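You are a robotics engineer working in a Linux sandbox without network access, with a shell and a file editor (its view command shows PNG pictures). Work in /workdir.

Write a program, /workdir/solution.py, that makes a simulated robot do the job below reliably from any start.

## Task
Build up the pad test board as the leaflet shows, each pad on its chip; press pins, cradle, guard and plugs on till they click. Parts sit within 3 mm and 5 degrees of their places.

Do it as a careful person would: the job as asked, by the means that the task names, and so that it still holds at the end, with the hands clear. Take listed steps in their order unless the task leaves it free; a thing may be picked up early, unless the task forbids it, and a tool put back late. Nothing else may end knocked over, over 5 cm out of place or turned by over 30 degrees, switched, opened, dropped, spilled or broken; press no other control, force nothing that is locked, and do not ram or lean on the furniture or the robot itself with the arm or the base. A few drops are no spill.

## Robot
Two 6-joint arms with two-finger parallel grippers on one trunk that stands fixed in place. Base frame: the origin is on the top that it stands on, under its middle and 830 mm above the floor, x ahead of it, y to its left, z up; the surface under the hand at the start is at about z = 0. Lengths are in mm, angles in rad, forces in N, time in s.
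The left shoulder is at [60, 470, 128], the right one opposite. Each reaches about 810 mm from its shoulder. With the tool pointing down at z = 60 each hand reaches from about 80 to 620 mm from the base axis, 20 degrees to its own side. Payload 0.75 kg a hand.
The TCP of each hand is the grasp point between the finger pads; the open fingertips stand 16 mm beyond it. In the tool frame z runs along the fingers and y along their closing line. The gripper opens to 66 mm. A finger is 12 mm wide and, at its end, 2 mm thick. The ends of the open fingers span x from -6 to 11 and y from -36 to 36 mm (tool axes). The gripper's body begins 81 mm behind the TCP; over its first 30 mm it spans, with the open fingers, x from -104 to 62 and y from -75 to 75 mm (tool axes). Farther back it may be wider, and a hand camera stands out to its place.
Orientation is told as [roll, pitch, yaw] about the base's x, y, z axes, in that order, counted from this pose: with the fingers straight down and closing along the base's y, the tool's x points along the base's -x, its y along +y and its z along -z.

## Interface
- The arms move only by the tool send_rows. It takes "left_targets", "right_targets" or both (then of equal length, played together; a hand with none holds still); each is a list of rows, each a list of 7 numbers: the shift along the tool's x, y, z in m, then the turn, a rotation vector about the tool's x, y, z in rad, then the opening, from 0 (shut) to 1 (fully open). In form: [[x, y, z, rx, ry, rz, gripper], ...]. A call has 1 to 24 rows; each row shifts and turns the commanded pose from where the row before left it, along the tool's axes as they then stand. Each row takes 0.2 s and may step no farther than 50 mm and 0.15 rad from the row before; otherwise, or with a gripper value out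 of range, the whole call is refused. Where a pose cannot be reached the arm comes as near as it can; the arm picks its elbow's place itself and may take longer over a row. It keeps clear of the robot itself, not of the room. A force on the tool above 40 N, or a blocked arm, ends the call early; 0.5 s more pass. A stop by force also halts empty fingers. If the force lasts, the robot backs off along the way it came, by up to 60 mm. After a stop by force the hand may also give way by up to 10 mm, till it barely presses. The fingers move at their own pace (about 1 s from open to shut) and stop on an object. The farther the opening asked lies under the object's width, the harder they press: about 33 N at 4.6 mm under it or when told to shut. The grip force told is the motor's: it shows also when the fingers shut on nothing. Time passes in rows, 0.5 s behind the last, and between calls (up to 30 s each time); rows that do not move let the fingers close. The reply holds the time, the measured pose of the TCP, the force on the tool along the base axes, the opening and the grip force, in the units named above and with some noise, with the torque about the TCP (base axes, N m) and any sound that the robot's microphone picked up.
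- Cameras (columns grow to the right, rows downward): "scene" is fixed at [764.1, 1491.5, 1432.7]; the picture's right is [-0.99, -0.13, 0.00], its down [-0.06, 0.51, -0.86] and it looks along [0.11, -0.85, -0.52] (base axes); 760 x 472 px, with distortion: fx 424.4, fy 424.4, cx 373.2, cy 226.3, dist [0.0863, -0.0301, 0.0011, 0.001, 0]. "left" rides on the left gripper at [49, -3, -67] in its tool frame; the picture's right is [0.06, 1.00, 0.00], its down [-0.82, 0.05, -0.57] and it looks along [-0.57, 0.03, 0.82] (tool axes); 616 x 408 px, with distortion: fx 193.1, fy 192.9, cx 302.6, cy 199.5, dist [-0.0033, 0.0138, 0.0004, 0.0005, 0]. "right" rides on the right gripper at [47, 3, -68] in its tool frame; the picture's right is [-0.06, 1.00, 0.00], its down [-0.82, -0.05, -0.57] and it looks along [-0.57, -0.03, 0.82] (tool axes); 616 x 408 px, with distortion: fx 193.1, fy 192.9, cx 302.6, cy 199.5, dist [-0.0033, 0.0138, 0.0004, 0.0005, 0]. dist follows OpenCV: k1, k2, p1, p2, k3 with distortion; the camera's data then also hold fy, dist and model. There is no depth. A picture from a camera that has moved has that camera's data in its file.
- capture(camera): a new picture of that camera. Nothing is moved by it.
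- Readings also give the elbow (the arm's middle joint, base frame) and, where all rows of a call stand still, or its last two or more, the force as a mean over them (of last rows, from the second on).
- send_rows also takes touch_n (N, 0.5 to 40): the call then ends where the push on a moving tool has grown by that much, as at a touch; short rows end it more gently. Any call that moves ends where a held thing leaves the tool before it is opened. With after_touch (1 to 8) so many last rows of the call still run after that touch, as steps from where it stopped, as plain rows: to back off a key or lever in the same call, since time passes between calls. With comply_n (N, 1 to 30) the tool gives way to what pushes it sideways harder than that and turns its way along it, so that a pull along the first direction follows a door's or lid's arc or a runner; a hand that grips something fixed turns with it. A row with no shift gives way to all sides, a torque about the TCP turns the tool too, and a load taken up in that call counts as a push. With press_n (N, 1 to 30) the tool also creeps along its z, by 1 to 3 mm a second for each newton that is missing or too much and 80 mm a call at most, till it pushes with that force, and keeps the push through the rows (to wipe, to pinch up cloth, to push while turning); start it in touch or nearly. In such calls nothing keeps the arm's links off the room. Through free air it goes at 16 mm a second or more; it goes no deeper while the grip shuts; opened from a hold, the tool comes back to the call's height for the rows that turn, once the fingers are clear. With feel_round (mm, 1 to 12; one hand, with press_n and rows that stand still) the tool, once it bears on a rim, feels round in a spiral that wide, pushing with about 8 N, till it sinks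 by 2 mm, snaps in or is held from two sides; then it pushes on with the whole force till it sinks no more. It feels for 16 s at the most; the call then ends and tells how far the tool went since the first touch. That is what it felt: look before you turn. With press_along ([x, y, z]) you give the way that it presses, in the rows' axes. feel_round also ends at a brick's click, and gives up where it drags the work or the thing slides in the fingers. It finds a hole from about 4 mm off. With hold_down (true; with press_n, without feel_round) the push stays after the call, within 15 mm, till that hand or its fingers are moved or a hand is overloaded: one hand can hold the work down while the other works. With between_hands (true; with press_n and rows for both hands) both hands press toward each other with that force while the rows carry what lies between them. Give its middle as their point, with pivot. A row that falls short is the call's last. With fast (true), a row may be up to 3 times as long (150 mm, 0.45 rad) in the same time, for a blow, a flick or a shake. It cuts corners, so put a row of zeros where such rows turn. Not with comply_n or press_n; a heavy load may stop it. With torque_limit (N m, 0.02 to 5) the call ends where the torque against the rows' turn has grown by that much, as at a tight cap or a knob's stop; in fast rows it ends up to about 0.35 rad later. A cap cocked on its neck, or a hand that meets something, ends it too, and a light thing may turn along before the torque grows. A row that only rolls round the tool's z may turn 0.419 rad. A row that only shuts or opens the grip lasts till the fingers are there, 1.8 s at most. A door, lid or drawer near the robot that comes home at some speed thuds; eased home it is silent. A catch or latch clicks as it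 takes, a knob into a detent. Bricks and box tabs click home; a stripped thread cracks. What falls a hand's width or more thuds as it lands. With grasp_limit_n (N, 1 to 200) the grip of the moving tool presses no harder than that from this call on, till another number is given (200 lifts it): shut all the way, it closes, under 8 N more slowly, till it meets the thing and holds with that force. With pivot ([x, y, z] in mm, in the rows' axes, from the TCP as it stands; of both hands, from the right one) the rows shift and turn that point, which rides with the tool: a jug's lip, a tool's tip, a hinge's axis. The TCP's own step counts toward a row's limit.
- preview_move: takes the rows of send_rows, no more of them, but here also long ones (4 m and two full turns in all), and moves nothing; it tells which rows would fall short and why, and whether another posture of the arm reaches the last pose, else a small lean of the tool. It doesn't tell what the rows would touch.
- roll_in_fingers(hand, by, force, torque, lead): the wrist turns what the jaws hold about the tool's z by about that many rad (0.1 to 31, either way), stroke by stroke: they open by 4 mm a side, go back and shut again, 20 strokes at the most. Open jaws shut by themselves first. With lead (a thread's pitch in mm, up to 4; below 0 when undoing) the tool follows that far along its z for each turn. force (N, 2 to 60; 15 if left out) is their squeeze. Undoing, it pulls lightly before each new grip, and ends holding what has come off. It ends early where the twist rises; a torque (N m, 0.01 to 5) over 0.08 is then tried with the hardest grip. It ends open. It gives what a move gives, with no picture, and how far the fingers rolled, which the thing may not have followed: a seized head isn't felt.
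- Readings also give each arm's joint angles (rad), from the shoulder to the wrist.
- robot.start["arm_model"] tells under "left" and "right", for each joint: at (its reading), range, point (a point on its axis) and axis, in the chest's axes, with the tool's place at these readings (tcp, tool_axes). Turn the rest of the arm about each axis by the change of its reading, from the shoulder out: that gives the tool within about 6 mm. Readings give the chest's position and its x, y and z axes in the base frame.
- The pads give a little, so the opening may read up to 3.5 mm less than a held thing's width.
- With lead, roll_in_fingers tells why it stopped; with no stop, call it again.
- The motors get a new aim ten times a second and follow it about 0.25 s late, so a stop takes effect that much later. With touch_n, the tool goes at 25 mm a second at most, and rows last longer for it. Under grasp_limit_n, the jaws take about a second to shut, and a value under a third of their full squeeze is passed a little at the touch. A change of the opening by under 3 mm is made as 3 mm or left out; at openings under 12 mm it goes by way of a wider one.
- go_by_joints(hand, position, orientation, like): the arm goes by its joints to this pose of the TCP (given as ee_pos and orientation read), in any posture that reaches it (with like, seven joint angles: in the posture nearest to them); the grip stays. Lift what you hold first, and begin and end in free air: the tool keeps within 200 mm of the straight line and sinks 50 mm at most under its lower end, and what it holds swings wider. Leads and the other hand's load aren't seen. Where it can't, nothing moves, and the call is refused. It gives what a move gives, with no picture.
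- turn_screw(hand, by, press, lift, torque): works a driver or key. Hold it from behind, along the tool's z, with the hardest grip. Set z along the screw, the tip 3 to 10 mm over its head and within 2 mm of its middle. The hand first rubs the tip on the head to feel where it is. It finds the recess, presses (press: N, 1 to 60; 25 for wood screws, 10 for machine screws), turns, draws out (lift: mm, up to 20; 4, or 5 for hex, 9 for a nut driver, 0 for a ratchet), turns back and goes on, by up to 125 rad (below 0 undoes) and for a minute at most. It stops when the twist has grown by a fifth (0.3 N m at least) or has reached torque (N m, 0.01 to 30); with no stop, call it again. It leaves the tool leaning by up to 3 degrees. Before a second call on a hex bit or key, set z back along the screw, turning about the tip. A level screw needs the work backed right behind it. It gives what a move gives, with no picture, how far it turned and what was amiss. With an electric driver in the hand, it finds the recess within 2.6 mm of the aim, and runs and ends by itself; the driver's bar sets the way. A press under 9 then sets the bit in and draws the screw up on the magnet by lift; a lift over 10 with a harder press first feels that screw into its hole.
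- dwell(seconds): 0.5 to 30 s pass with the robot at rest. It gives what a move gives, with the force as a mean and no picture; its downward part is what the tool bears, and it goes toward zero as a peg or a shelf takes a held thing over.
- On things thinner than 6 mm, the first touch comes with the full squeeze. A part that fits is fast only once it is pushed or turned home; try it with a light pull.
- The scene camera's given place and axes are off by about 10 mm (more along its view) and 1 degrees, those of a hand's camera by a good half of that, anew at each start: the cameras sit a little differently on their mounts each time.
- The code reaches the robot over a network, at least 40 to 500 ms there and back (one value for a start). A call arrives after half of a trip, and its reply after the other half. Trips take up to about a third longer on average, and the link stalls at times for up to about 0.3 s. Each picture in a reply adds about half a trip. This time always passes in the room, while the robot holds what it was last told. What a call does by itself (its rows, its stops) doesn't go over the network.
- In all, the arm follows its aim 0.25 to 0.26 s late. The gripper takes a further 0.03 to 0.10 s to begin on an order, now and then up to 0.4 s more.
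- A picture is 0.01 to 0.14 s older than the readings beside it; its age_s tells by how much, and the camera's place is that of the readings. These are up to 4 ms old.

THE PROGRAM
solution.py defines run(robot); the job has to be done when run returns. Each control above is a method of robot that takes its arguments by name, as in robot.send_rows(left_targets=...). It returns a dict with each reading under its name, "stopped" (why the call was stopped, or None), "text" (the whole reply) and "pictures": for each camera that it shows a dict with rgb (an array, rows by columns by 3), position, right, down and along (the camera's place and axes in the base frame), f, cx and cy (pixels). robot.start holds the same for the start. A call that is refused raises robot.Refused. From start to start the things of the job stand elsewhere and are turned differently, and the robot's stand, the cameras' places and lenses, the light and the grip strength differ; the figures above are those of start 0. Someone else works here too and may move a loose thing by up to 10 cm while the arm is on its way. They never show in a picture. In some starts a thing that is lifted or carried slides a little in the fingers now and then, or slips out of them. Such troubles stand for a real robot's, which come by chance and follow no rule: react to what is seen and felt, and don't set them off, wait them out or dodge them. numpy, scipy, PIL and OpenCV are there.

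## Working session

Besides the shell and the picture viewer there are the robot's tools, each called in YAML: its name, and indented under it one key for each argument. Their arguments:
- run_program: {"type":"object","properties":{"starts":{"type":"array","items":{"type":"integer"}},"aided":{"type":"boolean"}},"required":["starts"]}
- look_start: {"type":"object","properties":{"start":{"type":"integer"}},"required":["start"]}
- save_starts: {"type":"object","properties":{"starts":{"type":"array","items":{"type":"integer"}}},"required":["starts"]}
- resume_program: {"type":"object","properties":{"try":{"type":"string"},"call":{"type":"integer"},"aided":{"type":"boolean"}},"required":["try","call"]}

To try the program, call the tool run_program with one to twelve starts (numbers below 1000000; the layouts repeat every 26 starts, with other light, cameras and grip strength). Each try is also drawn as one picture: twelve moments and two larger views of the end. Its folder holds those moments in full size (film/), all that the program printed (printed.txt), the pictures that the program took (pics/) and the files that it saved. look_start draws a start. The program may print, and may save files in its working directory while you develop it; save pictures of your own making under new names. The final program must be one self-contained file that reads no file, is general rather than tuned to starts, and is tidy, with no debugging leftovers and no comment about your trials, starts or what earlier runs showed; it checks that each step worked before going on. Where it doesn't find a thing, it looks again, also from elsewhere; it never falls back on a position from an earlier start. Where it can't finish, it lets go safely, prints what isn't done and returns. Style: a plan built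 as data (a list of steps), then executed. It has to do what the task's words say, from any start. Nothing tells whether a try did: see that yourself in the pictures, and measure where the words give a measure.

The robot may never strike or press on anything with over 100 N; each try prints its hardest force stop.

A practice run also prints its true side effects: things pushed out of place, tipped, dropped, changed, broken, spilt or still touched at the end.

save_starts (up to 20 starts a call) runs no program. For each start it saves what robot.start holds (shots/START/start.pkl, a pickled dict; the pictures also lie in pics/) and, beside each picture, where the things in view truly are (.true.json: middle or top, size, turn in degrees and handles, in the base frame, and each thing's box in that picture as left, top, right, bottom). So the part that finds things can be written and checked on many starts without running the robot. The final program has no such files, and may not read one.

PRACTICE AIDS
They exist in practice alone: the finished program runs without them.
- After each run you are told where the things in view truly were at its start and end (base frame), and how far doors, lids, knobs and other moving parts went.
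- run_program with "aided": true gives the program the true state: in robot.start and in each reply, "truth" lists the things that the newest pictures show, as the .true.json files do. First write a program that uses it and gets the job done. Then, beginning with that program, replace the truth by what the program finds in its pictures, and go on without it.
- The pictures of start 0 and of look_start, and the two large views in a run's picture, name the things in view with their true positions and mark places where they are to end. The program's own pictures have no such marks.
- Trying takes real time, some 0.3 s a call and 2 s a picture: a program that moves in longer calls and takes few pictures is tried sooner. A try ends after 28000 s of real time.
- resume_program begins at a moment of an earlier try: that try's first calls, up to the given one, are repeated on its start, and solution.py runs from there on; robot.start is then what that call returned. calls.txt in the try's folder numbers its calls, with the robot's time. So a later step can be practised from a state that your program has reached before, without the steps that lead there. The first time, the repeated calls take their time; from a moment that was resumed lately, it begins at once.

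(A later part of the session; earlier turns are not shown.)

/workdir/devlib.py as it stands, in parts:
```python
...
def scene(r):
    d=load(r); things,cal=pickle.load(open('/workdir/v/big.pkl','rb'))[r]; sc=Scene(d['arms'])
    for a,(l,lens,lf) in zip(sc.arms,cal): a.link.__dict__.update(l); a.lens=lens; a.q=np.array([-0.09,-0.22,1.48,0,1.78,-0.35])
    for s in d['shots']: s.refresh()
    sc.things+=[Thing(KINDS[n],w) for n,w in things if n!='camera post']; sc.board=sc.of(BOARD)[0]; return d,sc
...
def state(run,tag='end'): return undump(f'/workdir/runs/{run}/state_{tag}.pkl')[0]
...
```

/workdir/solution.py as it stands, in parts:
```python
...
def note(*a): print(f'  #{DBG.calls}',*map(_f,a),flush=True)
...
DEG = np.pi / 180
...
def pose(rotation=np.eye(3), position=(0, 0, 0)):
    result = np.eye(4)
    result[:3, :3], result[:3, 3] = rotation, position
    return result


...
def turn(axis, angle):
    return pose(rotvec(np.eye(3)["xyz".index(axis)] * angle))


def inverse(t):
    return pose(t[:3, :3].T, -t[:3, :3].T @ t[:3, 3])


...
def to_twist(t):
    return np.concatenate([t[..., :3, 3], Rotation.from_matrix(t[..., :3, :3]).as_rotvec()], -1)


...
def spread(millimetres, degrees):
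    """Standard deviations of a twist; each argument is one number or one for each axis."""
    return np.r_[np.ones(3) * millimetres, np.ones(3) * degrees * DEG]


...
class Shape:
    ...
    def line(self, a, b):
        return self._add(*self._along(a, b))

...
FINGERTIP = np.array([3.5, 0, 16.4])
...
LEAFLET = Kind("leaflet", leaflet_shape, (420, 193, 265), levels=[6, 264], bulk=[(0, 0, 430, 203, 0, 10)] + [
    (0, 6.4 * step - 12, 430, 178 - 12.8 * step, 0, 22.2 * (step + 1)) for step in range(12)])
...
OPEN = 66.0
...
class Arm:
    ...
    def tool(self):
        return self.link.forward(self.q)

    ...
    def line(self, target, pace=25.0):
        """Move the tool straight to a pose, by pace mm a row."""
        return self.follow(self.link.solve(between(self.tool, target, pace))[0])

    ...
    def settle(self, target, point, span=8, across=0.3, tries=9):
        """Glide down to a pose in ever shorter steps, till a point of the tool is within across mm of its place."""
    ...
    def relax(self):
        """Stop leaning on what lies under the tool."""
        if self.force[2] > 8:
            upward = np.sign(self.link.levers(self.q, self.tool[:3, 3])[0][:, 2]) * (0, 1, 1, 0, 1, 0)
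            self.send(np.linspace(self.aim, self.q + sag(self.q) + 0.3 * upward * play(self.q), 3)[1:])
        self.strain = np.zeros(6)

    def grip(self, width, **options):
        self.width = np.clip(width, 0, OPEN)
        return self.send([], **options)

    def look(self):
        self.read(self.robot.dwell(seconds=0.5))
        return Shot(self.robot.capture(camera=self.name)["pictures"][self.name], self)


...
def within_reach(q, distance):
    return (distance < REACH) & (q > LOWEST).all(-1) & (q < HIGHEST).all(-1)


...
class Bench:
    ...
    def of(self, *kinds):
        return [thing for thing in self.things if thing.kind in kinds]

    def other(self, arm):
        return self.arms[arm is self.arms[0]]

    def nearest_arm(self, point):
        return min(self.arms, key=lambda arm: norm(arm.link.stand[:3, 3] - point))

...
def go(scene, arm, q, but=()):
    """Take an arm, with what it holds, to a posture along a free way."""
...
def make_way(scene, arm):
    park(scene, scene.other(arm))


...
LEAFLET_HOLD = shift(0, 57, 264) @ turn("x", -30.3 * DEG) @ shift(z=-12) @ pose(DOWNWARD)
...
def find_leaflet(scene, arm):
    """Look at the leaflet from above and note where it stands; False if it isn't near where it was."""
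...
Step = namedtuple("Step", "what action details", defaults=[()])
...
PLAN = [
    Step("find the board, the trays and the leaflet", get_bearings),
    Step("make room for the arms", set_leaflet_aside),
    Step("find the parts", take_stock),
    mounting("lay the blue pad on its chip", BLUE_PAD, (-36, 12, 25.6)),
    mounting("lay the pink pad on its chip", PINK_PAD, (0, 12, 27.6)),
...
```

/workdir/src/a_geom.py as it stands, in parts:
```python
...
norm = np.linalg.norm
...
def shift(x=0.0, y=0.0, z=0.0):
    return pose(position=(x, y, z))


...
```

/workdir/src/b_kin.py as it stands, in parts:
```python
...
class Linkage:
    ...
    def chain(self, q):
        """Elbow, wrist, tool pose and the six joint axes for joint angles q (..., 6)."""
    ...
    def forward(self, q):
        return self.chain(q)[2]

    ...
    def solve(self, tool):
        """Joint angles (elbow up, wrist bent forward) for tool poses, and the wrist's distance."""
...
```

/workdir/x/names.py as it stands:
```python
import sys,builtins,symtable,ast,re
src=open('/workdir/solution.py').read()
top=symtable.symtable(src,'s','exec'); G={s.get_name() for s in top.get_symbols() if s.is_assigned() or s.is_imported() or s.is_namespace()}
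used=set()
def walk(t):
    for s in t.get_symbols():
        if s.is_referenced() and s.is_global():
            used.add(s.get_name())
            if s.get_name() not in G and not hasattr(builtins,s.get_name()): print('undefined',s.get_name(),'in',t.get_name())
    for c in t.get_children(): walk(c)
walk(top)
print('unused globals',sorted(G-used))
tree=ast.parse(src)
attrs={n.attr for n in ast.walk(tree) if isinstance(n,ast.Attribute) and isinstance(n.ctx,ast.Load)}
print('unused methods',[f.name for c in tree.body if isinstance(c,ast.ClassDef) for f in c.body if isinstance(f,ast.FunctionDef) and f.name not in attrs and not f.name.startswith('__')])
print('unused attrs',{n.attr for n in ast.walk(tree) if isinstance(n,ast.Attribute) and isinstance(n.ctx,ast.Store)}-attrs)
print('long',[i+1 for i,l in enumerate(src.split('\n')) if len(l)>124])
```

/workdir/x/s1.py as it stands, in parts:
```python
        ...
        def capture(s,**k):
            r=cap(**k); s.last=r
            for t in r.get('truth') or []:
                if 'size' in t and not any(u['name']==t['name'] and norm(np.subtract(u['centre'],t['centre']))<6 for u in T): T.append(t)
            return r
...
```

```bash
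cd /workdir && sed -n '164,172p' runs/055_start2670/calls.txt | cut -c1-200; sed -n '1614,1620p' runs/055_start2629/calls.txt | cut -c1-200; ls runs/055_start2670/film; sed -n '/== \[18\]/,$p' runs/055_start2629/printed.txt | cut -c1-120 | head -8;  sed -n '/== \[18\]/,$p' runs/055_start2608/printed.txt | cut -c1-120| head -8; sed -n '/== \[1\]/,/== \[2\]/p' runs/055_start2674/printed.txt | cut -c1-120; cat src/b_kin.py; grep -n "def leaflet_shape" -A14 src/e_parts.py
```

```text
164 328.2 s send_rows
165 332.6 s send_rows
166 335.9 s send_rows
167 337.5 s send_rows
168 339.7 s send_rows
169 341.7 s send_rows
170 342.7 s send_rows
171 343.7 s send_rows
172 344.7 s send_rows
1614 2626.5 s send_rows
1615 2631.9 s send_rows
1616 2633.0 s send_rows
1617 2634.6 s send_rows
1618 2635.6 s send_rows
1619 2636.7 s send_rows
1620 2637.7 s send_rows
00_0s.png
01_37s.png
02_77s.png
03_142s.png
04_218s.png
05_317s.png
06_441s.png
07_623s.png
08_809s.png
09_1003s.png
10_1174s.png
11_1349s.png
== [18] put the leaflet back call 1597 t=2582
  #1608 leaflet 0.61 707 [0.09 -3.88 0 0.01 -0 -0.9]
  #1608 way 25 [-1.04 -0.87 2.25 -0.27 1.31 -1.09]
  #1612 gripped 2.60 [2.4 -2.9 4.7]
  #1617 STOPPED left stopped in row 6 (left hand): the force on the tool passed its limit at 40 N (the readings are from
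  #1622 set 2.60 [-5 12 -0.5] [5.33 4.85 52]
  #1634 leaflet 0.35 567 [32 6.32 0 0 0 13]
  #1634 way 25 [1.14 -0.87 2.25 -0.38 1.38 -0.86]
== [18] put the leaflet back call 1508 t=2309
  #1521 leaflet 0.69 640 [0 -0.5 0 0.01 0 -0.28]
  #1521 way 25 [-2 -0.87 2.25 0.38 1.41 0.67]
  #1526 gripped 2.40 [-2.4 -2.1 5.2]
  #1530 STOPPED right stopped in row 9 (right hand): the force on the tool passed its limit at 40 N (the readings are fr
  #1537 set 2.40 [-2.5 3.8 -13] [0.1 -6.79 32]
  #1550 leaflet 0.68 663 [12 -8.36 -0.01 -0.03 0 -3.57]
  #1551 ok 64s cpu 3s
== [1] make room for the arms call 130 t=216
  #146 aside 125 0.00 25
  #159 leaflet 0.59 719 [-1.23 -1.63 -0.01 -0.03 0 0.58]
  #159 way 25 [1.35 -1 2.28 -0.23 1.37 -1.16]
  #164 gripped 2.60 [-0.8 2.3 6.7]
  #168 STOPPED left stopped in row 9 (left hand): the force on the tool passed its limit at 42 N (the readings are from 
  #173 set 2.60 [1.7 -3.7 -6.3] [-1.62 -2.95 39]
  #186 leaflet 0.33 622 [14 11 -0 -0 0 -0.21]
  #188 ok 112s cpu 4s
== [2] find the parts call 188 t=365


# ---------------------------------------------------------------- arm kinematics

JOINTS = [0, 1, 3, 4, 5, 6]


def spin(axis, angles):
    """Rotation matrices about the y or z axis for an array of angles."""
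    cos, sin = np.cos(angles), np.sin(angles)
    result = np.zeros(np.shape(angles) + (3, 3))
    i, j, k = (0, 1, 2) if axis == "z" else (2, 0, 1)
    result[..., i, i], result[..., j, j], result[..., k, k] = cos, cos, 1
    result[..., j, i], result[..., i, j] = sin, -sin
    return result


class Linkage:
    """The geometry of one arm: turret, shoulder, elbow and a wrist whose three axes meet.

    Joint angles are those that the motors read; stand, offsets and tip tell how the real arm differs."""

    def __init__(self, model, chest):
        points, angles = np.array(model["point"]), np.array(model["at"])
        self.side = np.sign(model["axis"][0][2])
        self.stand = shift(*points[1][:2], points[1, 2] + chest[2])
        self.limits = np.array(model["range"])[JOINTS]
        self.upper, self.fore = norm(points[3] - points[1]), norm(points[5] - points[3])
        self.hand = norm(np.array(model["tcp"]) - points[5]) * UP
        self.offsets, self.tip = np.zeros(6), np.zeros(3)
        outward = (np.cos(angles[0]), self.side * np.sin(angles[0]), 0)
        self.crook = np.arctan2((points[3] - points[1]) @ outward, points[3, 2] - points[1, 2]) - angles[1]

    def chain(self, q):
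        """Elbow, wrist, tool pose and the six joint axes for joint angles q (..., 6)."""
        q = q + self.offsets
        turret = self.stand[:3, :3] @ spin("z", self.side * q[..., 0])
        elbow = self.stand[:3, 3] + self.upper * (turret @ spin("y", q[..., 1] + self.crook))[..., 2]
        fore = turret @ spin("y", q[..., 1] + q[..., 2]) @ spin("z", self.side * q[..., 3])
        wrist = elbow + self.fore * fore[..., 2]
        tool = np.zeros(q.shape[:-1] + (4, 4))
        tool[..., :3, :3] = fore @ spin("y", q[..., 4]) @ spin("z", self.side * q[..., 5])
        tool[..., :3, 3], tool[..., 3, 3] = wrist + tool[..., :3, :3] @ (self.hand + self.tip), 1
        axes = [self.side * turret[..., 2], turret[..., 1], turret[..., 1],
                self.side * fore[..., 2], fore[..., 1], self.side * tool[..., :3, 2]]
        return elbow, wrist, tool, np.stack(axes, -2)

    def forward(self, q):
        return self.chain(q)[2]

    def levers(self, q, point):
        """How a point that rides with the hand moves with each joint, and the joints' axes."""
        elbow, wrist, _, axes = self.chain(q)
        shoulder = np.broadcast_to(self.stand[:3, 3], elbow.shape)
        pivots = np.stack([shoulder, shoulder, elbow, wrist, wrist, wrist], -2)
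        return np.cross(axes, np.asarray(point)[..., None, :] - pivots), axes

    def solve(self, tool):
        """Joint angles (elbow up, wrist bent forward) for tool poses, and the wrist's distance."""
        tool = inverse(self.stand) @ tool
        reach = tool[..., :3, 3] - tool[..., :3, :3] @ (self.hand + self.tip)
        distance, outward = norm(reach, axis=-1), norm(reach[..., :2], axis=-1)
        azimuth = np.arctan2(reach[..., 1], reach[..., 0])
        cosine = (distance ** 2 - self.upper ** 2 - self.fore ** 2) / (2 * self.upper * self.fore)
        bend = np.arccos(np.clip(cosine, -1, 1))
        lean = np.arctan2(outward, reach[..., 2])
        lean = lean - np.arctan2(self.fore * np.sin(bend), self.upper + self.fore * np.cos(bend))
        rest = np.swapaxes(spin("z", azimuth) @ spin("y", lean + bend), -1, -2) @ tool[..., :3, :3]
        q = np.stack([self.side * azimuth, lean - self.crook, bend + self.crook,
                      self.side * np.arctan2(rest[..., 1, 2], rest[..., 0, 2]),
                      np.arccos(np.clip(rest[..., 2, 2], -1, 1)),
                      self.side * np.arctan2(rest[..., 2, 1], -rest[..., 2, 0])], -1)
        return q - self.offsets, distance
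84:def leaflet_shape(pitch):
85-    shape = Shape(pitch).line((-210, -96, 2), (210, -96, 2)).line((-210, 57, 264), (210, 57, 264))
86-    for side in (-210, 210):
87-        shape.line((side, -96, 2), (side, 57, 264))
88-    for step in range(12):
89-        front = -96 + 12.75 * (step + 1)
90-        shape.box(0, (front + 62) / 2, 420, 62 - front, 0, 22 * (step + 1), "")
91-    return shape
92-
93-
94-def sign_shape(pitch):
95-    shape = Shape(pitch).line((-100, 0, 110), (100, 0, 110))
96-    for side in (-45, 45):
97-        shape.line((-100, side, 1), (100, side, 1))
98-        shape.line((-100, side, 1), (-100, 0, 110)).line((100, side, 1), (100, 0, 110))
```

View /workdir/runs/055_start2670/film.png

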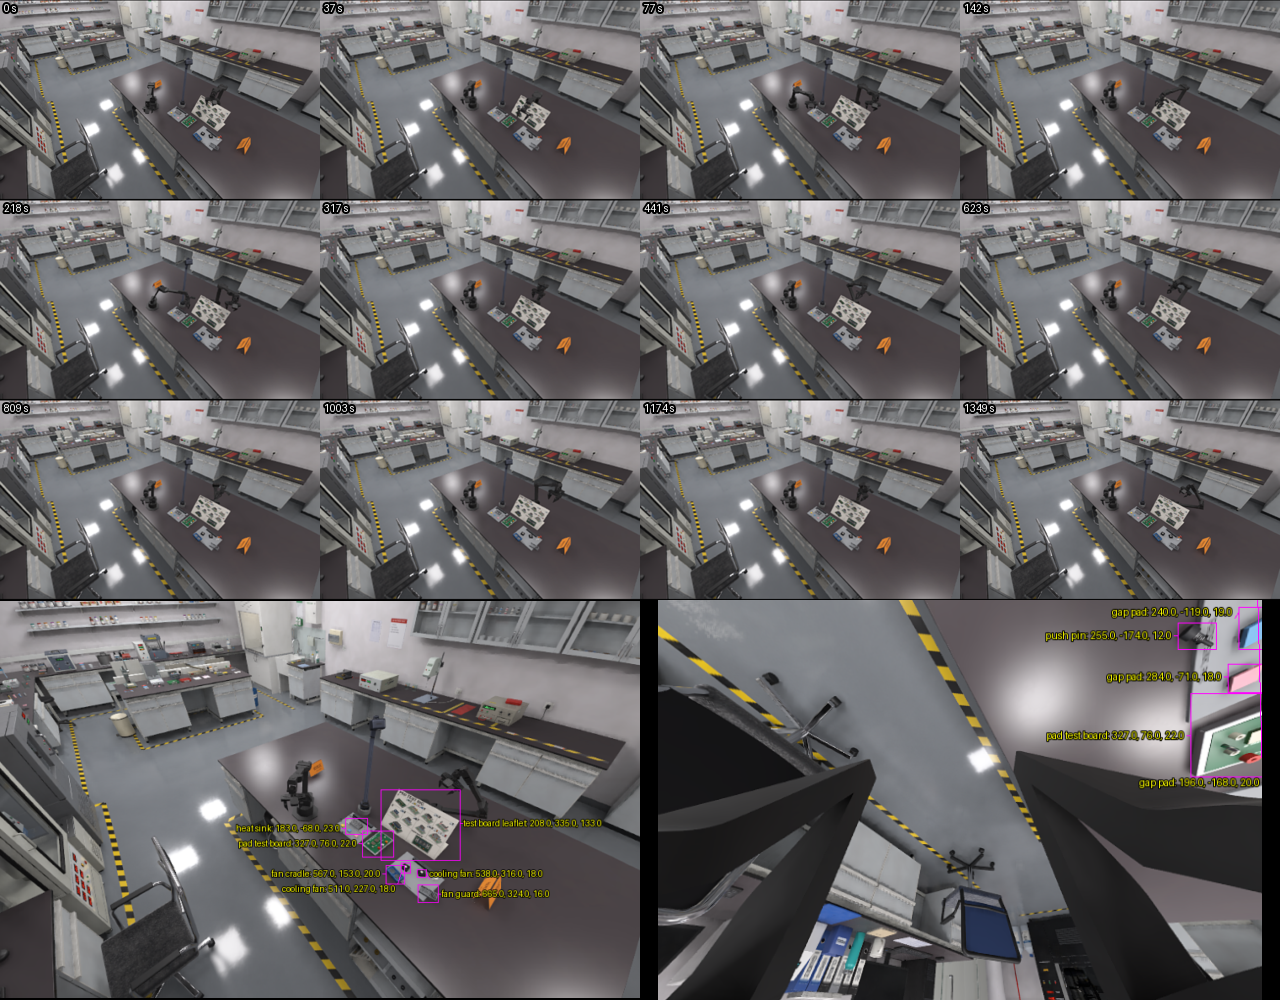

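```bash
cd /workdir && grep -n "TEXT\|arm was\|arm met" runs/055_start2670/printed.txt | cut -c1-190 | sed -n '1,16p'; cat > t61.py <<'EOF'
from devlib import *
sc=state('055_start2670'); a=sc.arms[0]; print(a.q,a.reply['left_joint angles'],a.reply['text'][-900:]); print(a.link.hand,a.link.upper,a.link.fore,a.told.limits)
for q,w in (([0.26,-0.99,2.28,0.26,1.42,1.05],'2670 stop'),([1.14,-0.87,2.25,-0.38,1.38,-0.86],'2629 stop'),([-2,-0.87,2.25,0.38,1.41,0.67],'2608 stop'),([1.35,-1,2.28,-0.23,1.37,-1.16],'2674 stop'),([-1.26,-0.92,2.26,0,1.23,-1.54],'2653 ok'),([-1.41,-0.95,2.29,0.08,1.32,1.46],'2632 ok'),([-0.58,-0.89,2.25,-0.34,1.35,-0.84],'2610 ok')):
    q=np.array(q); r=[]
    for dz in (0,55):
        qq=a.told.solve(shift(z=dz)@a.told.forward(q))[0]; e,wr,t,ax=a.told.chain(qq); r.append(norm(wr[:2]-a.told.stand[:2,3]).round())
    print(w,r,qq)
EOF
python t61.py
```

```text
37:  #320 TEXT left left hand out of reach, approached as far as the arm can: row 6 (row 6: joint 5 at its end (1 is at the shoulder); short
48:  #370 TEXT left left hand out of reach, approached as far as the arm can: row 6 (row 6: joint 5 at its end (1 is at the shoulder); short
66:  #465 TEXT left left hand out of reach, approached as far as the arm can: row 5 (row 5: joint 5 at its end (1 is at the shoulder); short
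72:  #495 TEXT left left hand out of reach, approached as far as the arm can: row 6 (row 6: joint 5 at its end (1 is at the shoulder); short
78:  #522 TEXT left left hand out of reach, approached as far as the arm can: row 6 (row 6: joint 5 at its end (1 is at the shoulder); short
89:  #575 TEXT left left hand out of reach, approached as far as the arm can: row 6 (row 6: joint 5 at its end (1 is at the shoulder); short
97:  #617 TEXT left left hand out of reach, approached as far as the arm can: row 5 (row 5: the arm can't take that pose from this posture; 
98:  #619 TEXT left left hand out of reach, approached as far as the arm can: row 9 (row 9: joint 5 at its end (1 is at the shoulder); short
99:make room for the arms: the left arm was stopped: None
100:  #621 TEXT left left hand out of reach, approached as far as the arm can: row 1 (row 1: joint 5 at its end (1 is at the shoulder); short
101:make room for the arms: the left arm met something
102:  #623 TEXT left left hand out of reach, approached as far as the arm can: row 1 (row 1: joint 5 at its end (1 is at the shoulder); short
103:make room for the arms: the left arm met something
104:  #625 TEXT left left hand out of reach, approached as far as the arm can: row 1 (row 1: joint 5 at its end (1 is at the shoulder); short
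105:make room for the arms: the left arm met something
106:  #627 TEXT left left hand out of reach, approached as far as the arm can: row 1 (row 1: joint 5 at its end (1 is at the shoulder); short
[-1.06 -0.85  1.98 -0.06  2.27 -1.92] [2.08, -1.304, 0.0, 1.984, 0.061, 2.196, 1.299] tation: [-0.267, -0.033, -0.819]
left_ft_force: [-2.5, 0.3, 9.8]
left_wrist_torque: [0.24, -0.09, -0.1]
left_opening: 65.5
left_gripper_force: 0.1
left_joint angles: [2.08, -1.304, 0.0, 1.984, 0.061, 2.196, 1.299]
left_elbow: [193.0, 709.1, 264.9]
left hand out of reach, approached as far as the arm can: row 2 (row 2: joint 5 at its end (1 is at the shoulder); short by 12.0 mm and 0.017 rad)
right_ee_pos: [359.0, -496.3, 316.0]
right_orientation: [-0.047, -0.115, 0.265]
right_ft_force: [-0.9, -0.1, 0.4]
right_wrist_torque: [-0.01, 0.02, 0.0]
right_opening: 66.0
right_gripper_force: 0.0
right_joint angles: [-0.086, -0.241, 0.0, 1.539, -0.005, 1.719, -0.351]
right_elbow: [46.2, -468.9, 433.9]
left joints allow a turn about the tool's z of: [4.363, -1.745]
chest position: [-0.1, 0.1, 128.0]
chest axes: [[1.0, 0.0, 0.0], [0.0, 1.0, 0.0], [0.0, 0.0, 1.0]]
stops so far: 16, the hardest at 40 N
[  0.     0.   199.81] 305.8940012487986 300.0053499522967 [[-3.05  3.05]
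 [-1.82  1.22]
 [ 0.03  3.11]
 [-3.05  3.05]
 [-1.83  2.2 ]
 [-3.05  3.05]]
2670 stop [np.float64(70.0), np.float64(70.0)] [ 0.26 -0.92  2.07  0.26  1.56  1.09]
2629 stop [np.float64(104.0), np.float64(104.0)] [ 1.14 -0.82  2.04 -0.37  1.53 -0.92]
2608 stop [np.float64(104.0), np.float64(104.0)] [-2.   -0.82  2.04  0.37  1.56  0.73]
2674 stop [np.float64(67.0), np.float64(67.0)] [ 1.35 -0.93  2.07 -0.23  1.51 -1.19]
2653 ok [np.float64(89.0), np.float64(89.0)] [-1.26 -0.86  2.05 -0.    1.38 -1.54]
2632 ok [np.float64(83.0), np.float64(83.0)] [-1.41 -0.89  2.08  0.08  1.47  1.47]
2610 ok [np.float64(98.0), np.float64(98.0)] [-0.58 -0.83  2.04 -0.33  1.5  -0.89]
```

```bash
cd /workdir && cat build.sh; cat > x/lf.py <<'EOF'

def _exp(scene):
    leaflet, = scene.of(LEAFLET); arm = scene.nearest_arm(leaflet.pose[:3,3]); make_way(scene, arm)
    find_leaflet(scene, arm)
    for tilt in (0, 27, -27):
        holds=[LEAFLET_HOLD @ turn("z", f) @ turn("y", tilt*DEG*(1 if f==0 else -1)) for f in (0,np.pi)]
        hold=min(holds,key=lambda e:abs(arm.link.solve(leaflet.pose@e)[0][5]))
        q=arm.link.solve(leaflet.pose@hold)[0]; note('tilt',tilt,q,norm(arm.link.chain(q)[1][:2]-arm.link.stand[:2,3]))
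        if not within_reach(q,0): continue
        arm.grip(OPEN)
        go(scene, arm, arm.link.solve(leaflet.pose @ hold @ shift(z=-75))[0])
        arm.line(leaflet.pose @ hold, 6)
        arm.settle(leaflet.pose @ hold, FINGERTIP, across=2, tries=3)
        note('before',to_twist(inverse(leaflet.pose)@arm.tool@inverse(hold))/spread(1,1),arm.force)
        arm.grip(0)
        for z in list(range(0,60,7))+list(range(49,-1,-7)):
            ok=arm.line(shift(z=z)@leaflet.pose@hold,8)
            note(z,ok,to_twist(inverse(leaflet.pose)@arm.tool@inverse(hold))/spread(1,1),leaflet.pose[:3,:3].T@arm.force,leaflet.pose[:3,:3].T@arm.reply[arm.name+'_wrist_torque'],arm.opening)
            if z==56 or not ok: scene.other(arm).robot.capture(camera='scene'); arm.look()
        arm.relax(); arm.grip(OPEN); arm.line(arm.tool @ shift(z=-75), 15)
        find_leaflet(scene, arm)
PLAN[1]=Step('exp',_exp)
ATTEMPTS=1
QUIET=0
EOF
./build.sh d "[('055_start2670',1,[1])]" && cat x/lf.py >> solution.py && python x/names.py | head -2
```

```text
#!/bin/sh
# build.sh            : final solution.py (lines marked #D stripped)
# build.sh d ["[(run,step,steps),...]"] : debug build; when resumed, goes on from the matching runs/<run>/state_<step>.pkl
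cd /workdir
if [ "$1" = d ]; then
  { cat x/dbg0.py; echo "RESUME=${2:-None}; QUIET=${QUIET:-1}"; cat src/*.py x/dbg1.py $EXTRA; } > solution.py
else
  cat src/*.py | grep -v '#D$' > solution.py
fi
python -c "import ast;ast.parse(open('/workdir/solution.py').read())"
unused globals ['sys']
unused methods ['persistent_id', 'persistent_load']
```

resume_program:
  try: "runs/055_start2670"
  call: 134
  aided: true

```text
start 2670: the program ran to its end; ended at 484 s after 142 calls; force stops 8, the hardest at 44 N; side effects: none; picture: runs/056_start2670/film.png
truly, at the start (base frame, mm): pad test board middle [327.0, 76.0, 22.0], turned 136.0 degrees; gap pad middle [240.0, -119.0, 19.0], turned 48.0 degrees; gap pad middle [284.0, -71.0, 18.0], turned 48.0 degrees; heat sink middle [183.0, -68.0, 23.0], turned 48.0 degrees; cooling fan middle [511.0, 227.0, 18.0], turned -40.0 degrees; cooling fan middle [538.0, 316.0, 18.0], turned -178.0 degrees; push pin middle [224.0, 54.0, 11.0], turned 97.0 degrees; push pin middle [255.0, -174.0, 12.0], turned -19.0 degrees; fan cradle middle [567.0, 153.0, 20.0], turned -144.0 degrees; fan guard middle [665.0, 324.0, 16.0], turned 58.0 degrees; sensor plug middle [514.0, 441.0, 6.0], turned 105.0 degrees; sensor plug middle [567.0, 387.0, 14.0], turned -171.0 degrees; sensor plug middle [534.0, 415.0, 14.0], turned 18.0 degrees; test board leaflet middle [227.0, 345.0, 133.0], turned 44.0 degrees; fan board middle [544.0, 276.0, 13.0], turned 44.0 degrees
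truly, at the end (base frame, mm): pad test board middle [327.0, 76.0, 22.0], turned 136.0 degrees; gap pad middle [240.0, -119.0, 19.0], turned 48.0 degrees; gap pad middle [284.0, -71.0, 18.0], turned 48.0 degrees; gap pad middle [196.0, -168.0, 20.0], turned 48.0 degrees; heat sink middle [183.0, -68.0, 23.0], turned 48.0 degrees; cooling fan middle [511.0, 227.0, 18.0], turned -40.0 degrees; cooling fan middle [538.0, 316.0, 18.0], turned -178.0 degrees; push pin middle [224.0, 54.0, 11.0], turned 96.0 degrees; push pin middle [138.0, -181.0, 13.0], turned -102.0 degrees; push pin middle [255.0, -174.0, 12.0], turned -19.0 degrees; fan cradle middle [567.0, 153.0, 20.0], turned -144.0 degrees; fan guard middle [665.0, 324.0, 16.0], turned 58.0 degrees; test board leaflet middle [230.0, 348.0, 133.0], turned 45.0 degrees
truly, parts that move: seventh island drawer slides from 0 (shut) to 360 (open) mm: 0 at the start, 0 to 0 on the way, 0 at the end
218 28 True [3.82 -1.17 30 -0.29 -0.48 0.53] [7.2 -2.61 5.2] [0.41 0.13 -0.15] 2.60
  #219 21 True [2.69 -1.06 23 -0.03 -0.31 0.45] [-0.8 1.04 4] [0.14 0.18 -0.11] 2.60
  #220 14 True [4.66 -1.86 17 -0.39 -0.59 0.71] [6.89 -1.34 4.3] [0.21 0.2 -0.2] 2.60
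  #221 7 True [2.91 -1.7 10 -0.2 -0.29 0.66] [-0.27 2.75 4.8] [0.2 0.24 -0.16] 2.60
  #222 0 True [3.11 -3.28 2.83 -0.43 -0.48 0.19] [-1.24 1.74 3.2] [0.02 -0.07 0.02] 2.60
  #236 leaflet 0.53 865 [0.65 -1.92 -0.01 -0.03 -0 -0.68]
  #236 tilt -27 [1.43 -0.95 2.33 -0.69 1.64 -0.9] 85.36
  #240 before [1.55 -0.72 1.49 -0.3 -0.08 -0.03] [-2.6 -6.8 7.8]
  #242 0 True [2.8 -2.03 0.67 -0.46 -0.41 0.14] [4.51 11 0.4] [0.28 0.19 0] 2.60
  #243 7 True [1.17 3.26 2.03 0.78 -0.34 -0.22] [4.4 6.01 -12] [-0.13 0.04 -0.15] 2.60
  #244 14 True [0.95 4.34 9.52 0.9 -0.61 -0.37] [3.01 3.07 -12] [0.07 0.19 -0.15] 2.60
  #245 21 True [0.97 3.77 17 0.64 -0.28 -0.1] [-2.22 -1.35 -10] [-0.05 0.06 -0.14] 2.60
  #246 28 True [1.56 4.22 23 0.89 -0.53 -0.35] [5.21 5.26 -12] [-0.05 0.03 -0.19] 2.60
  #247 35 True [0.7 5.01 31 0.94 -0.36 -0.43] [3.9 4.16 -13] [-0.07 0.13 -0.14] 2.60
  #248 42 True [-2.17 11 31 2.19 -0.21 -0.15] [4.4 3.96 -25] [-0.34 0.12 -0.19] 2.60
  #249 49 True [-6.62 16 32 2.76 0.52 -0.01] [1.07 1.87 -36] [-0.57 -0.08 -0.13] 2.60
  #250 STOPPED left stopped in row 4 (left hand): the force on the tool passed its limit at 40 N (the readings are from after the stop); the commanded pose is n [1.7 -2.9 -2.1]
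  #250 56 False [-10 24 31 4.38 0.51 0.07] [-0.74 -3.28 -2.1] [-0.07 -0.17 0.1] 3.10
  #254 STOPPED left stopped in row 4 (left hand): the force on the tool passed its limit at 40 N (the readings are from after the stop); the commanded pose is n [-1.4 0.5 -3.5]
  #254 49 False [-16 21 32 3.63 1.95 -0.38] [-0.68 1.32 -3.5] [-0.17 -0.36 0.15] 3.10
  #258 42 True [-15 9.83 33 1.73 1.62 -0.64] [-1.79 -5.86 -14] [-0.03 0.56 -0.44] 2.60
  #259 35 True [-8.2 2.5 33 0.33 1.16 0.1] [-3.98 -3.67 -1.3] [0.52 0.45 0.1] 2.60
  #260 28 True [-1.53 -3.62 31 -0.73 0.28 -0.27] [-5.68 -3.72 6.1] [0.4 0.03 0.16] 2.60
  #261 21 True [-0.16 -3.33 24 -0.48 0.01 -0.09] [-3.93 -0.83 5] [0.34 -0.15 0.17] 2.60
  #262 14 True [-0.79 -3.77 17 -0.59 0.22 -0.16] [-3.49 -3.72 5.3] [0.35 -0.17 0.19] 2.60
  #263 7 True [-0.78 -3.47 11 -0.67 0.21 -0.2] [-3.44 -5.28 5] [0.3 -0.2 0.17] 2.60
  #264 0 True [-1.34 -3.79 4.07 -0.67 0.29 0.14] [1.49 -0.16 5.9] [0.29 0.31 0.07] 2.60
  #276 leaflet 0.66 582 [2.16 -1.38 0 0.01 -0 2.17]
  #276 ok 163s cpu 5s
```

```bash
cd /workdir && cut -c1-120 runs/056_start2670/printed.txt | head -52; ls runs/056_start2670/pics | grep png | tr '\n' ' '
```

```text
== [1] exp call 134 t=0
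  #146 leaflet 0.66 729 [-2.31 -1.07 -0.01 -0.03 0 0.44]
  #146 tilt 0 [0.26 -0.99 2.28 0.26 1.42 1.05] 68.68
  #151 before [0.4 -1.86 -0.6 -0.19 0.12 0.02] [-3.7 -0.7 4.9]
  #153 0 True [0.21 0.23 -1.45 0.09 0.03 0.17] [3.01 -4.38 -4.7] [-0.29 -0.09 0.06] 2.60
  #154 7 True [-1.24 3.07 1.22 0.77 0.38 0.15] [-4.86 4.9 -12] [-0.06 -0.26 0.11] 2.60
  #155 14 True [-1.92 3.82 9.32 0.89 0.53 -0.08] [-4.9 3.7 -13] [-0.02 -0.23 0.14] 2.60
  #156 21 True [-0.92 4.08 16 0.71 0.26 0.03] [0.11 -4.38 -9] [0.02 -0.14 0.08] 2.60
  #157 28 True [-2.77 3.81 23 0.88 0.67 0.18] [-2.55 5.74 -14] [-0.12 -0.11 0.04] 2.60
  #158 35 True [-2.63 5.13 28 1.16 0.79 0.23] [-3.08 4.17 -16] [-0.19 -0.19 0.06] 2.60
  #159 42 True [-3.37 13 30 2.08 0.72 -0.03] [-3.43 6.85 -31] [-0.44 -0.11 -0.02] 2.60
  #160 STOPPED left stopped in row 4 (left hand): the force on the tool passed its limit at 40 N (the readings are from 
  #160 49 False [-5.38 21 28 4.08 1.2 -0.26] [-2.74 -0.56 -1.4] [-0.01 -0.05 -0.01] 2.90
  #164 STOPPED left stopped in row 4 (left hand): the force on the tool passed its limit at 40 N (the readings are from 
  #164 56 False [-5.76 27 28 4.77 1.36 -0.17] [1.15 1.94 -3.7] [-0.12 0.03 -0.1] 3.10
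  #168 STOPPED left stopped in row 4 (left hand): the force on the tool passed its limit at 41 N (the readings are from 
  #168 49 False [-4.54 25 29 4.48 1.24 -0.1] [0.88 1.51 -4.3] [-0.32 -0.16 0.07] 3.10
  #172 42 True [-4.14 18 30 3.29 1.05 -0.34] [0.33 -1.69 -23] [0.46 0.19 -0.07] 2.90
  #173 35 True [-3.8 8.69 30 1.3 0.8 -0.28] [-0.57 -2.63 -7.4] [0.46 0.15 0.01] 2.60
  #174 28 True [-2 -0.02 30 -0.15 0.27 0.25] [3.93 -1.39 3.7] [0.56 0.35 -0.13] 2.60
  #175 21 True [0.73 -2.3 25 -0.71 -0.27 -0.07] [4.83 -3.49 6.4] [0.38 0.26 -0.08] 2.60
  #176 14 True [0.54 -2.99 18 -0.71 -0.15 0.05] [0.58 -3.45 5.2] [0.29 0 0.04] 2.60
  #177 7 True [0.05 -3.42 11 -0.82 0.11 0.19] [2.12 -5.61 5.8] [0.5 0.06 -0.03] 2.60
  #178 0 True [0.32 -3.81 4.1 -0.99 0 0.31] [5.1 -3.2 4.6] [0.42 0.17 -0.06] 2.60
  #191 leaflet 0.58 810 [2.46 2.1 -0.01 -0.04 -0 0.26]
  #191 tilt 27 [-0.28 -0.73 2.25 0.67 1.83 0.46] 143.72
  #195 before [-1.56 -2.9 1.8 -0.57 -0.03 -0.04] [7.4 4.6 6.1]
  #197 0 True [-2.83 -2.94 1.63 -0.52 0.2 -0.03] [-9.3 4.9 -0.4] [-0.02 -0.06 0.17] 2.60
  #198 7 True [-0.71 4.02 3.14 0.71 0.24 0.1] [-7.15 3.53 -11] [-0.13 -0.19 0.1] 2.60
  #199 14 True [-1.5 4.24 10 0.62 0.39 0.26] [1.13 -3.58 -9.9] [0.13 -0.26 0.18] 2.60
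  #200 21 True [-1.24 4.18 18 0.83 0.47 0.16] [-7.27 2.82 -11] [0.08 -0.25 0.19] 2.60
  #201 28 True [-0.18 3.39 25 0.64 0.23 0.32] [0.61 -1.97 -10] [0.15 -0.27 0.17] 2.60
  #202 35 True [0.2 3.74 32 0.78 0.2 0.13] [-7.41 2.54 -13] [-0.02 -0.28 0.17] 2.60
  #203 42 True [-0.17 11 33 1.52 0.19 0.02] [-1.13 0.12 -27] [-0.4 -0.17 0.07] 2.60
  #204 STOPPED left stopped in row 3 (left hand): the force on the tool passed its limit at 40 N (the readings are from 
  #204 49 False [1.98 20 32 3.13 0.19 -0.77] [1.2 0.24 -4.4] [-0.25 0.3 -0.19] 2.90
  #208 STOPPED left stopped in row 3 (left hand): the force on the tool passed its limit at 44 N (the readings are from 
  #208 56 False [5.13 26 32 4.11 -0.33 -0.63] [0.71 -0.13 -4.4] [-0.25 0.3 -0.17] 3.10
  #212 STOPPED left stopped in row 4 (left hand): the force on the tool passed its limit at 40 N (the readings are from 
  #212 49 False [8.32 25 32 3.7 -0.51 0.06] [1.41 0.17 -5.1] [-0.26 0.35 -0.16] 3.10
  #216 42 True [7.85 16 33 2.41 -0.55 0.41] [5.76 -1.37 -18] [0.28 -0.13 0] 2.60
  #217 35 True [5.14 5.39 33 0.64 -0.6 0.34] [7.08 -0.42 -3.1] [0.46 0 -0.15] 2.60
  #218 28 True [3.82 -1.17 30 -0.29 -0.48 0.53] [7.2 -2.61 5.2] [0.41 0.13 -0.15] 2.60
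  #219 21 True [2.69 -1.06 23 -0.03 -0.31 0.45] [-0.8 1.04 4] [0.14 0.18 -0.11] 2.60
  #220 14 True [4.66 -1.86 17 -0.39 -0.59 0.71] [6.89 -1.34 4.3] [0.21 0.2 -0.2] 2.60
  #221 7 True [2.91 -1.7 10 -0.2 -0.29 0.66] [-0.27 2.75 4.8] [0.2 0.24 -0.16] 2.60
  #222 0 True [3.11 -3.28 2.83 -0.43 -0.48 0.19] [-1.24 1.74 3.2] [0.02 -0.07 0.02] 2.60
  #236 leaflet 0.53 865 [0.65 -1.92 -0.01 -0.03 -0 -0.68]
  #236 tilt -27 [1.43 -0.95 2.33 -0.69 1.64 -0.9] 85.36
  #240 before [1.55 -0.72 1.49 -0.3 -0.08 -0.03] [-2.6 -6.8 7.8]
  #242 0 True [2.8 -2.03 0.67 -0.46 -0.41 0.14] [4.51 11 0.4] [0.28 0.19 0] 2.60
  #243 7 True [1.17 3.26 2.03 0.78 -0.34 -0.22] [4.4 6.01 -12] [-0.13 0.04 -0.15] 2.60
169_left.png 173_left.png 177_left.png 193_scene.png 195_left.png 197_scene.png 199_left.png 201_scene.png 203_left.png 217_left.png 221_left.png 224_left.png 240_scene.png 242_left.png 244_scene.png 246_left.png 248_scene.png 250_left.png 265_left.png 269_left.png 273_left.png 289_scene.png 291_left.png 293_scene.png 295_left.png 307_left.png 312_left.png 315_left.png 
```

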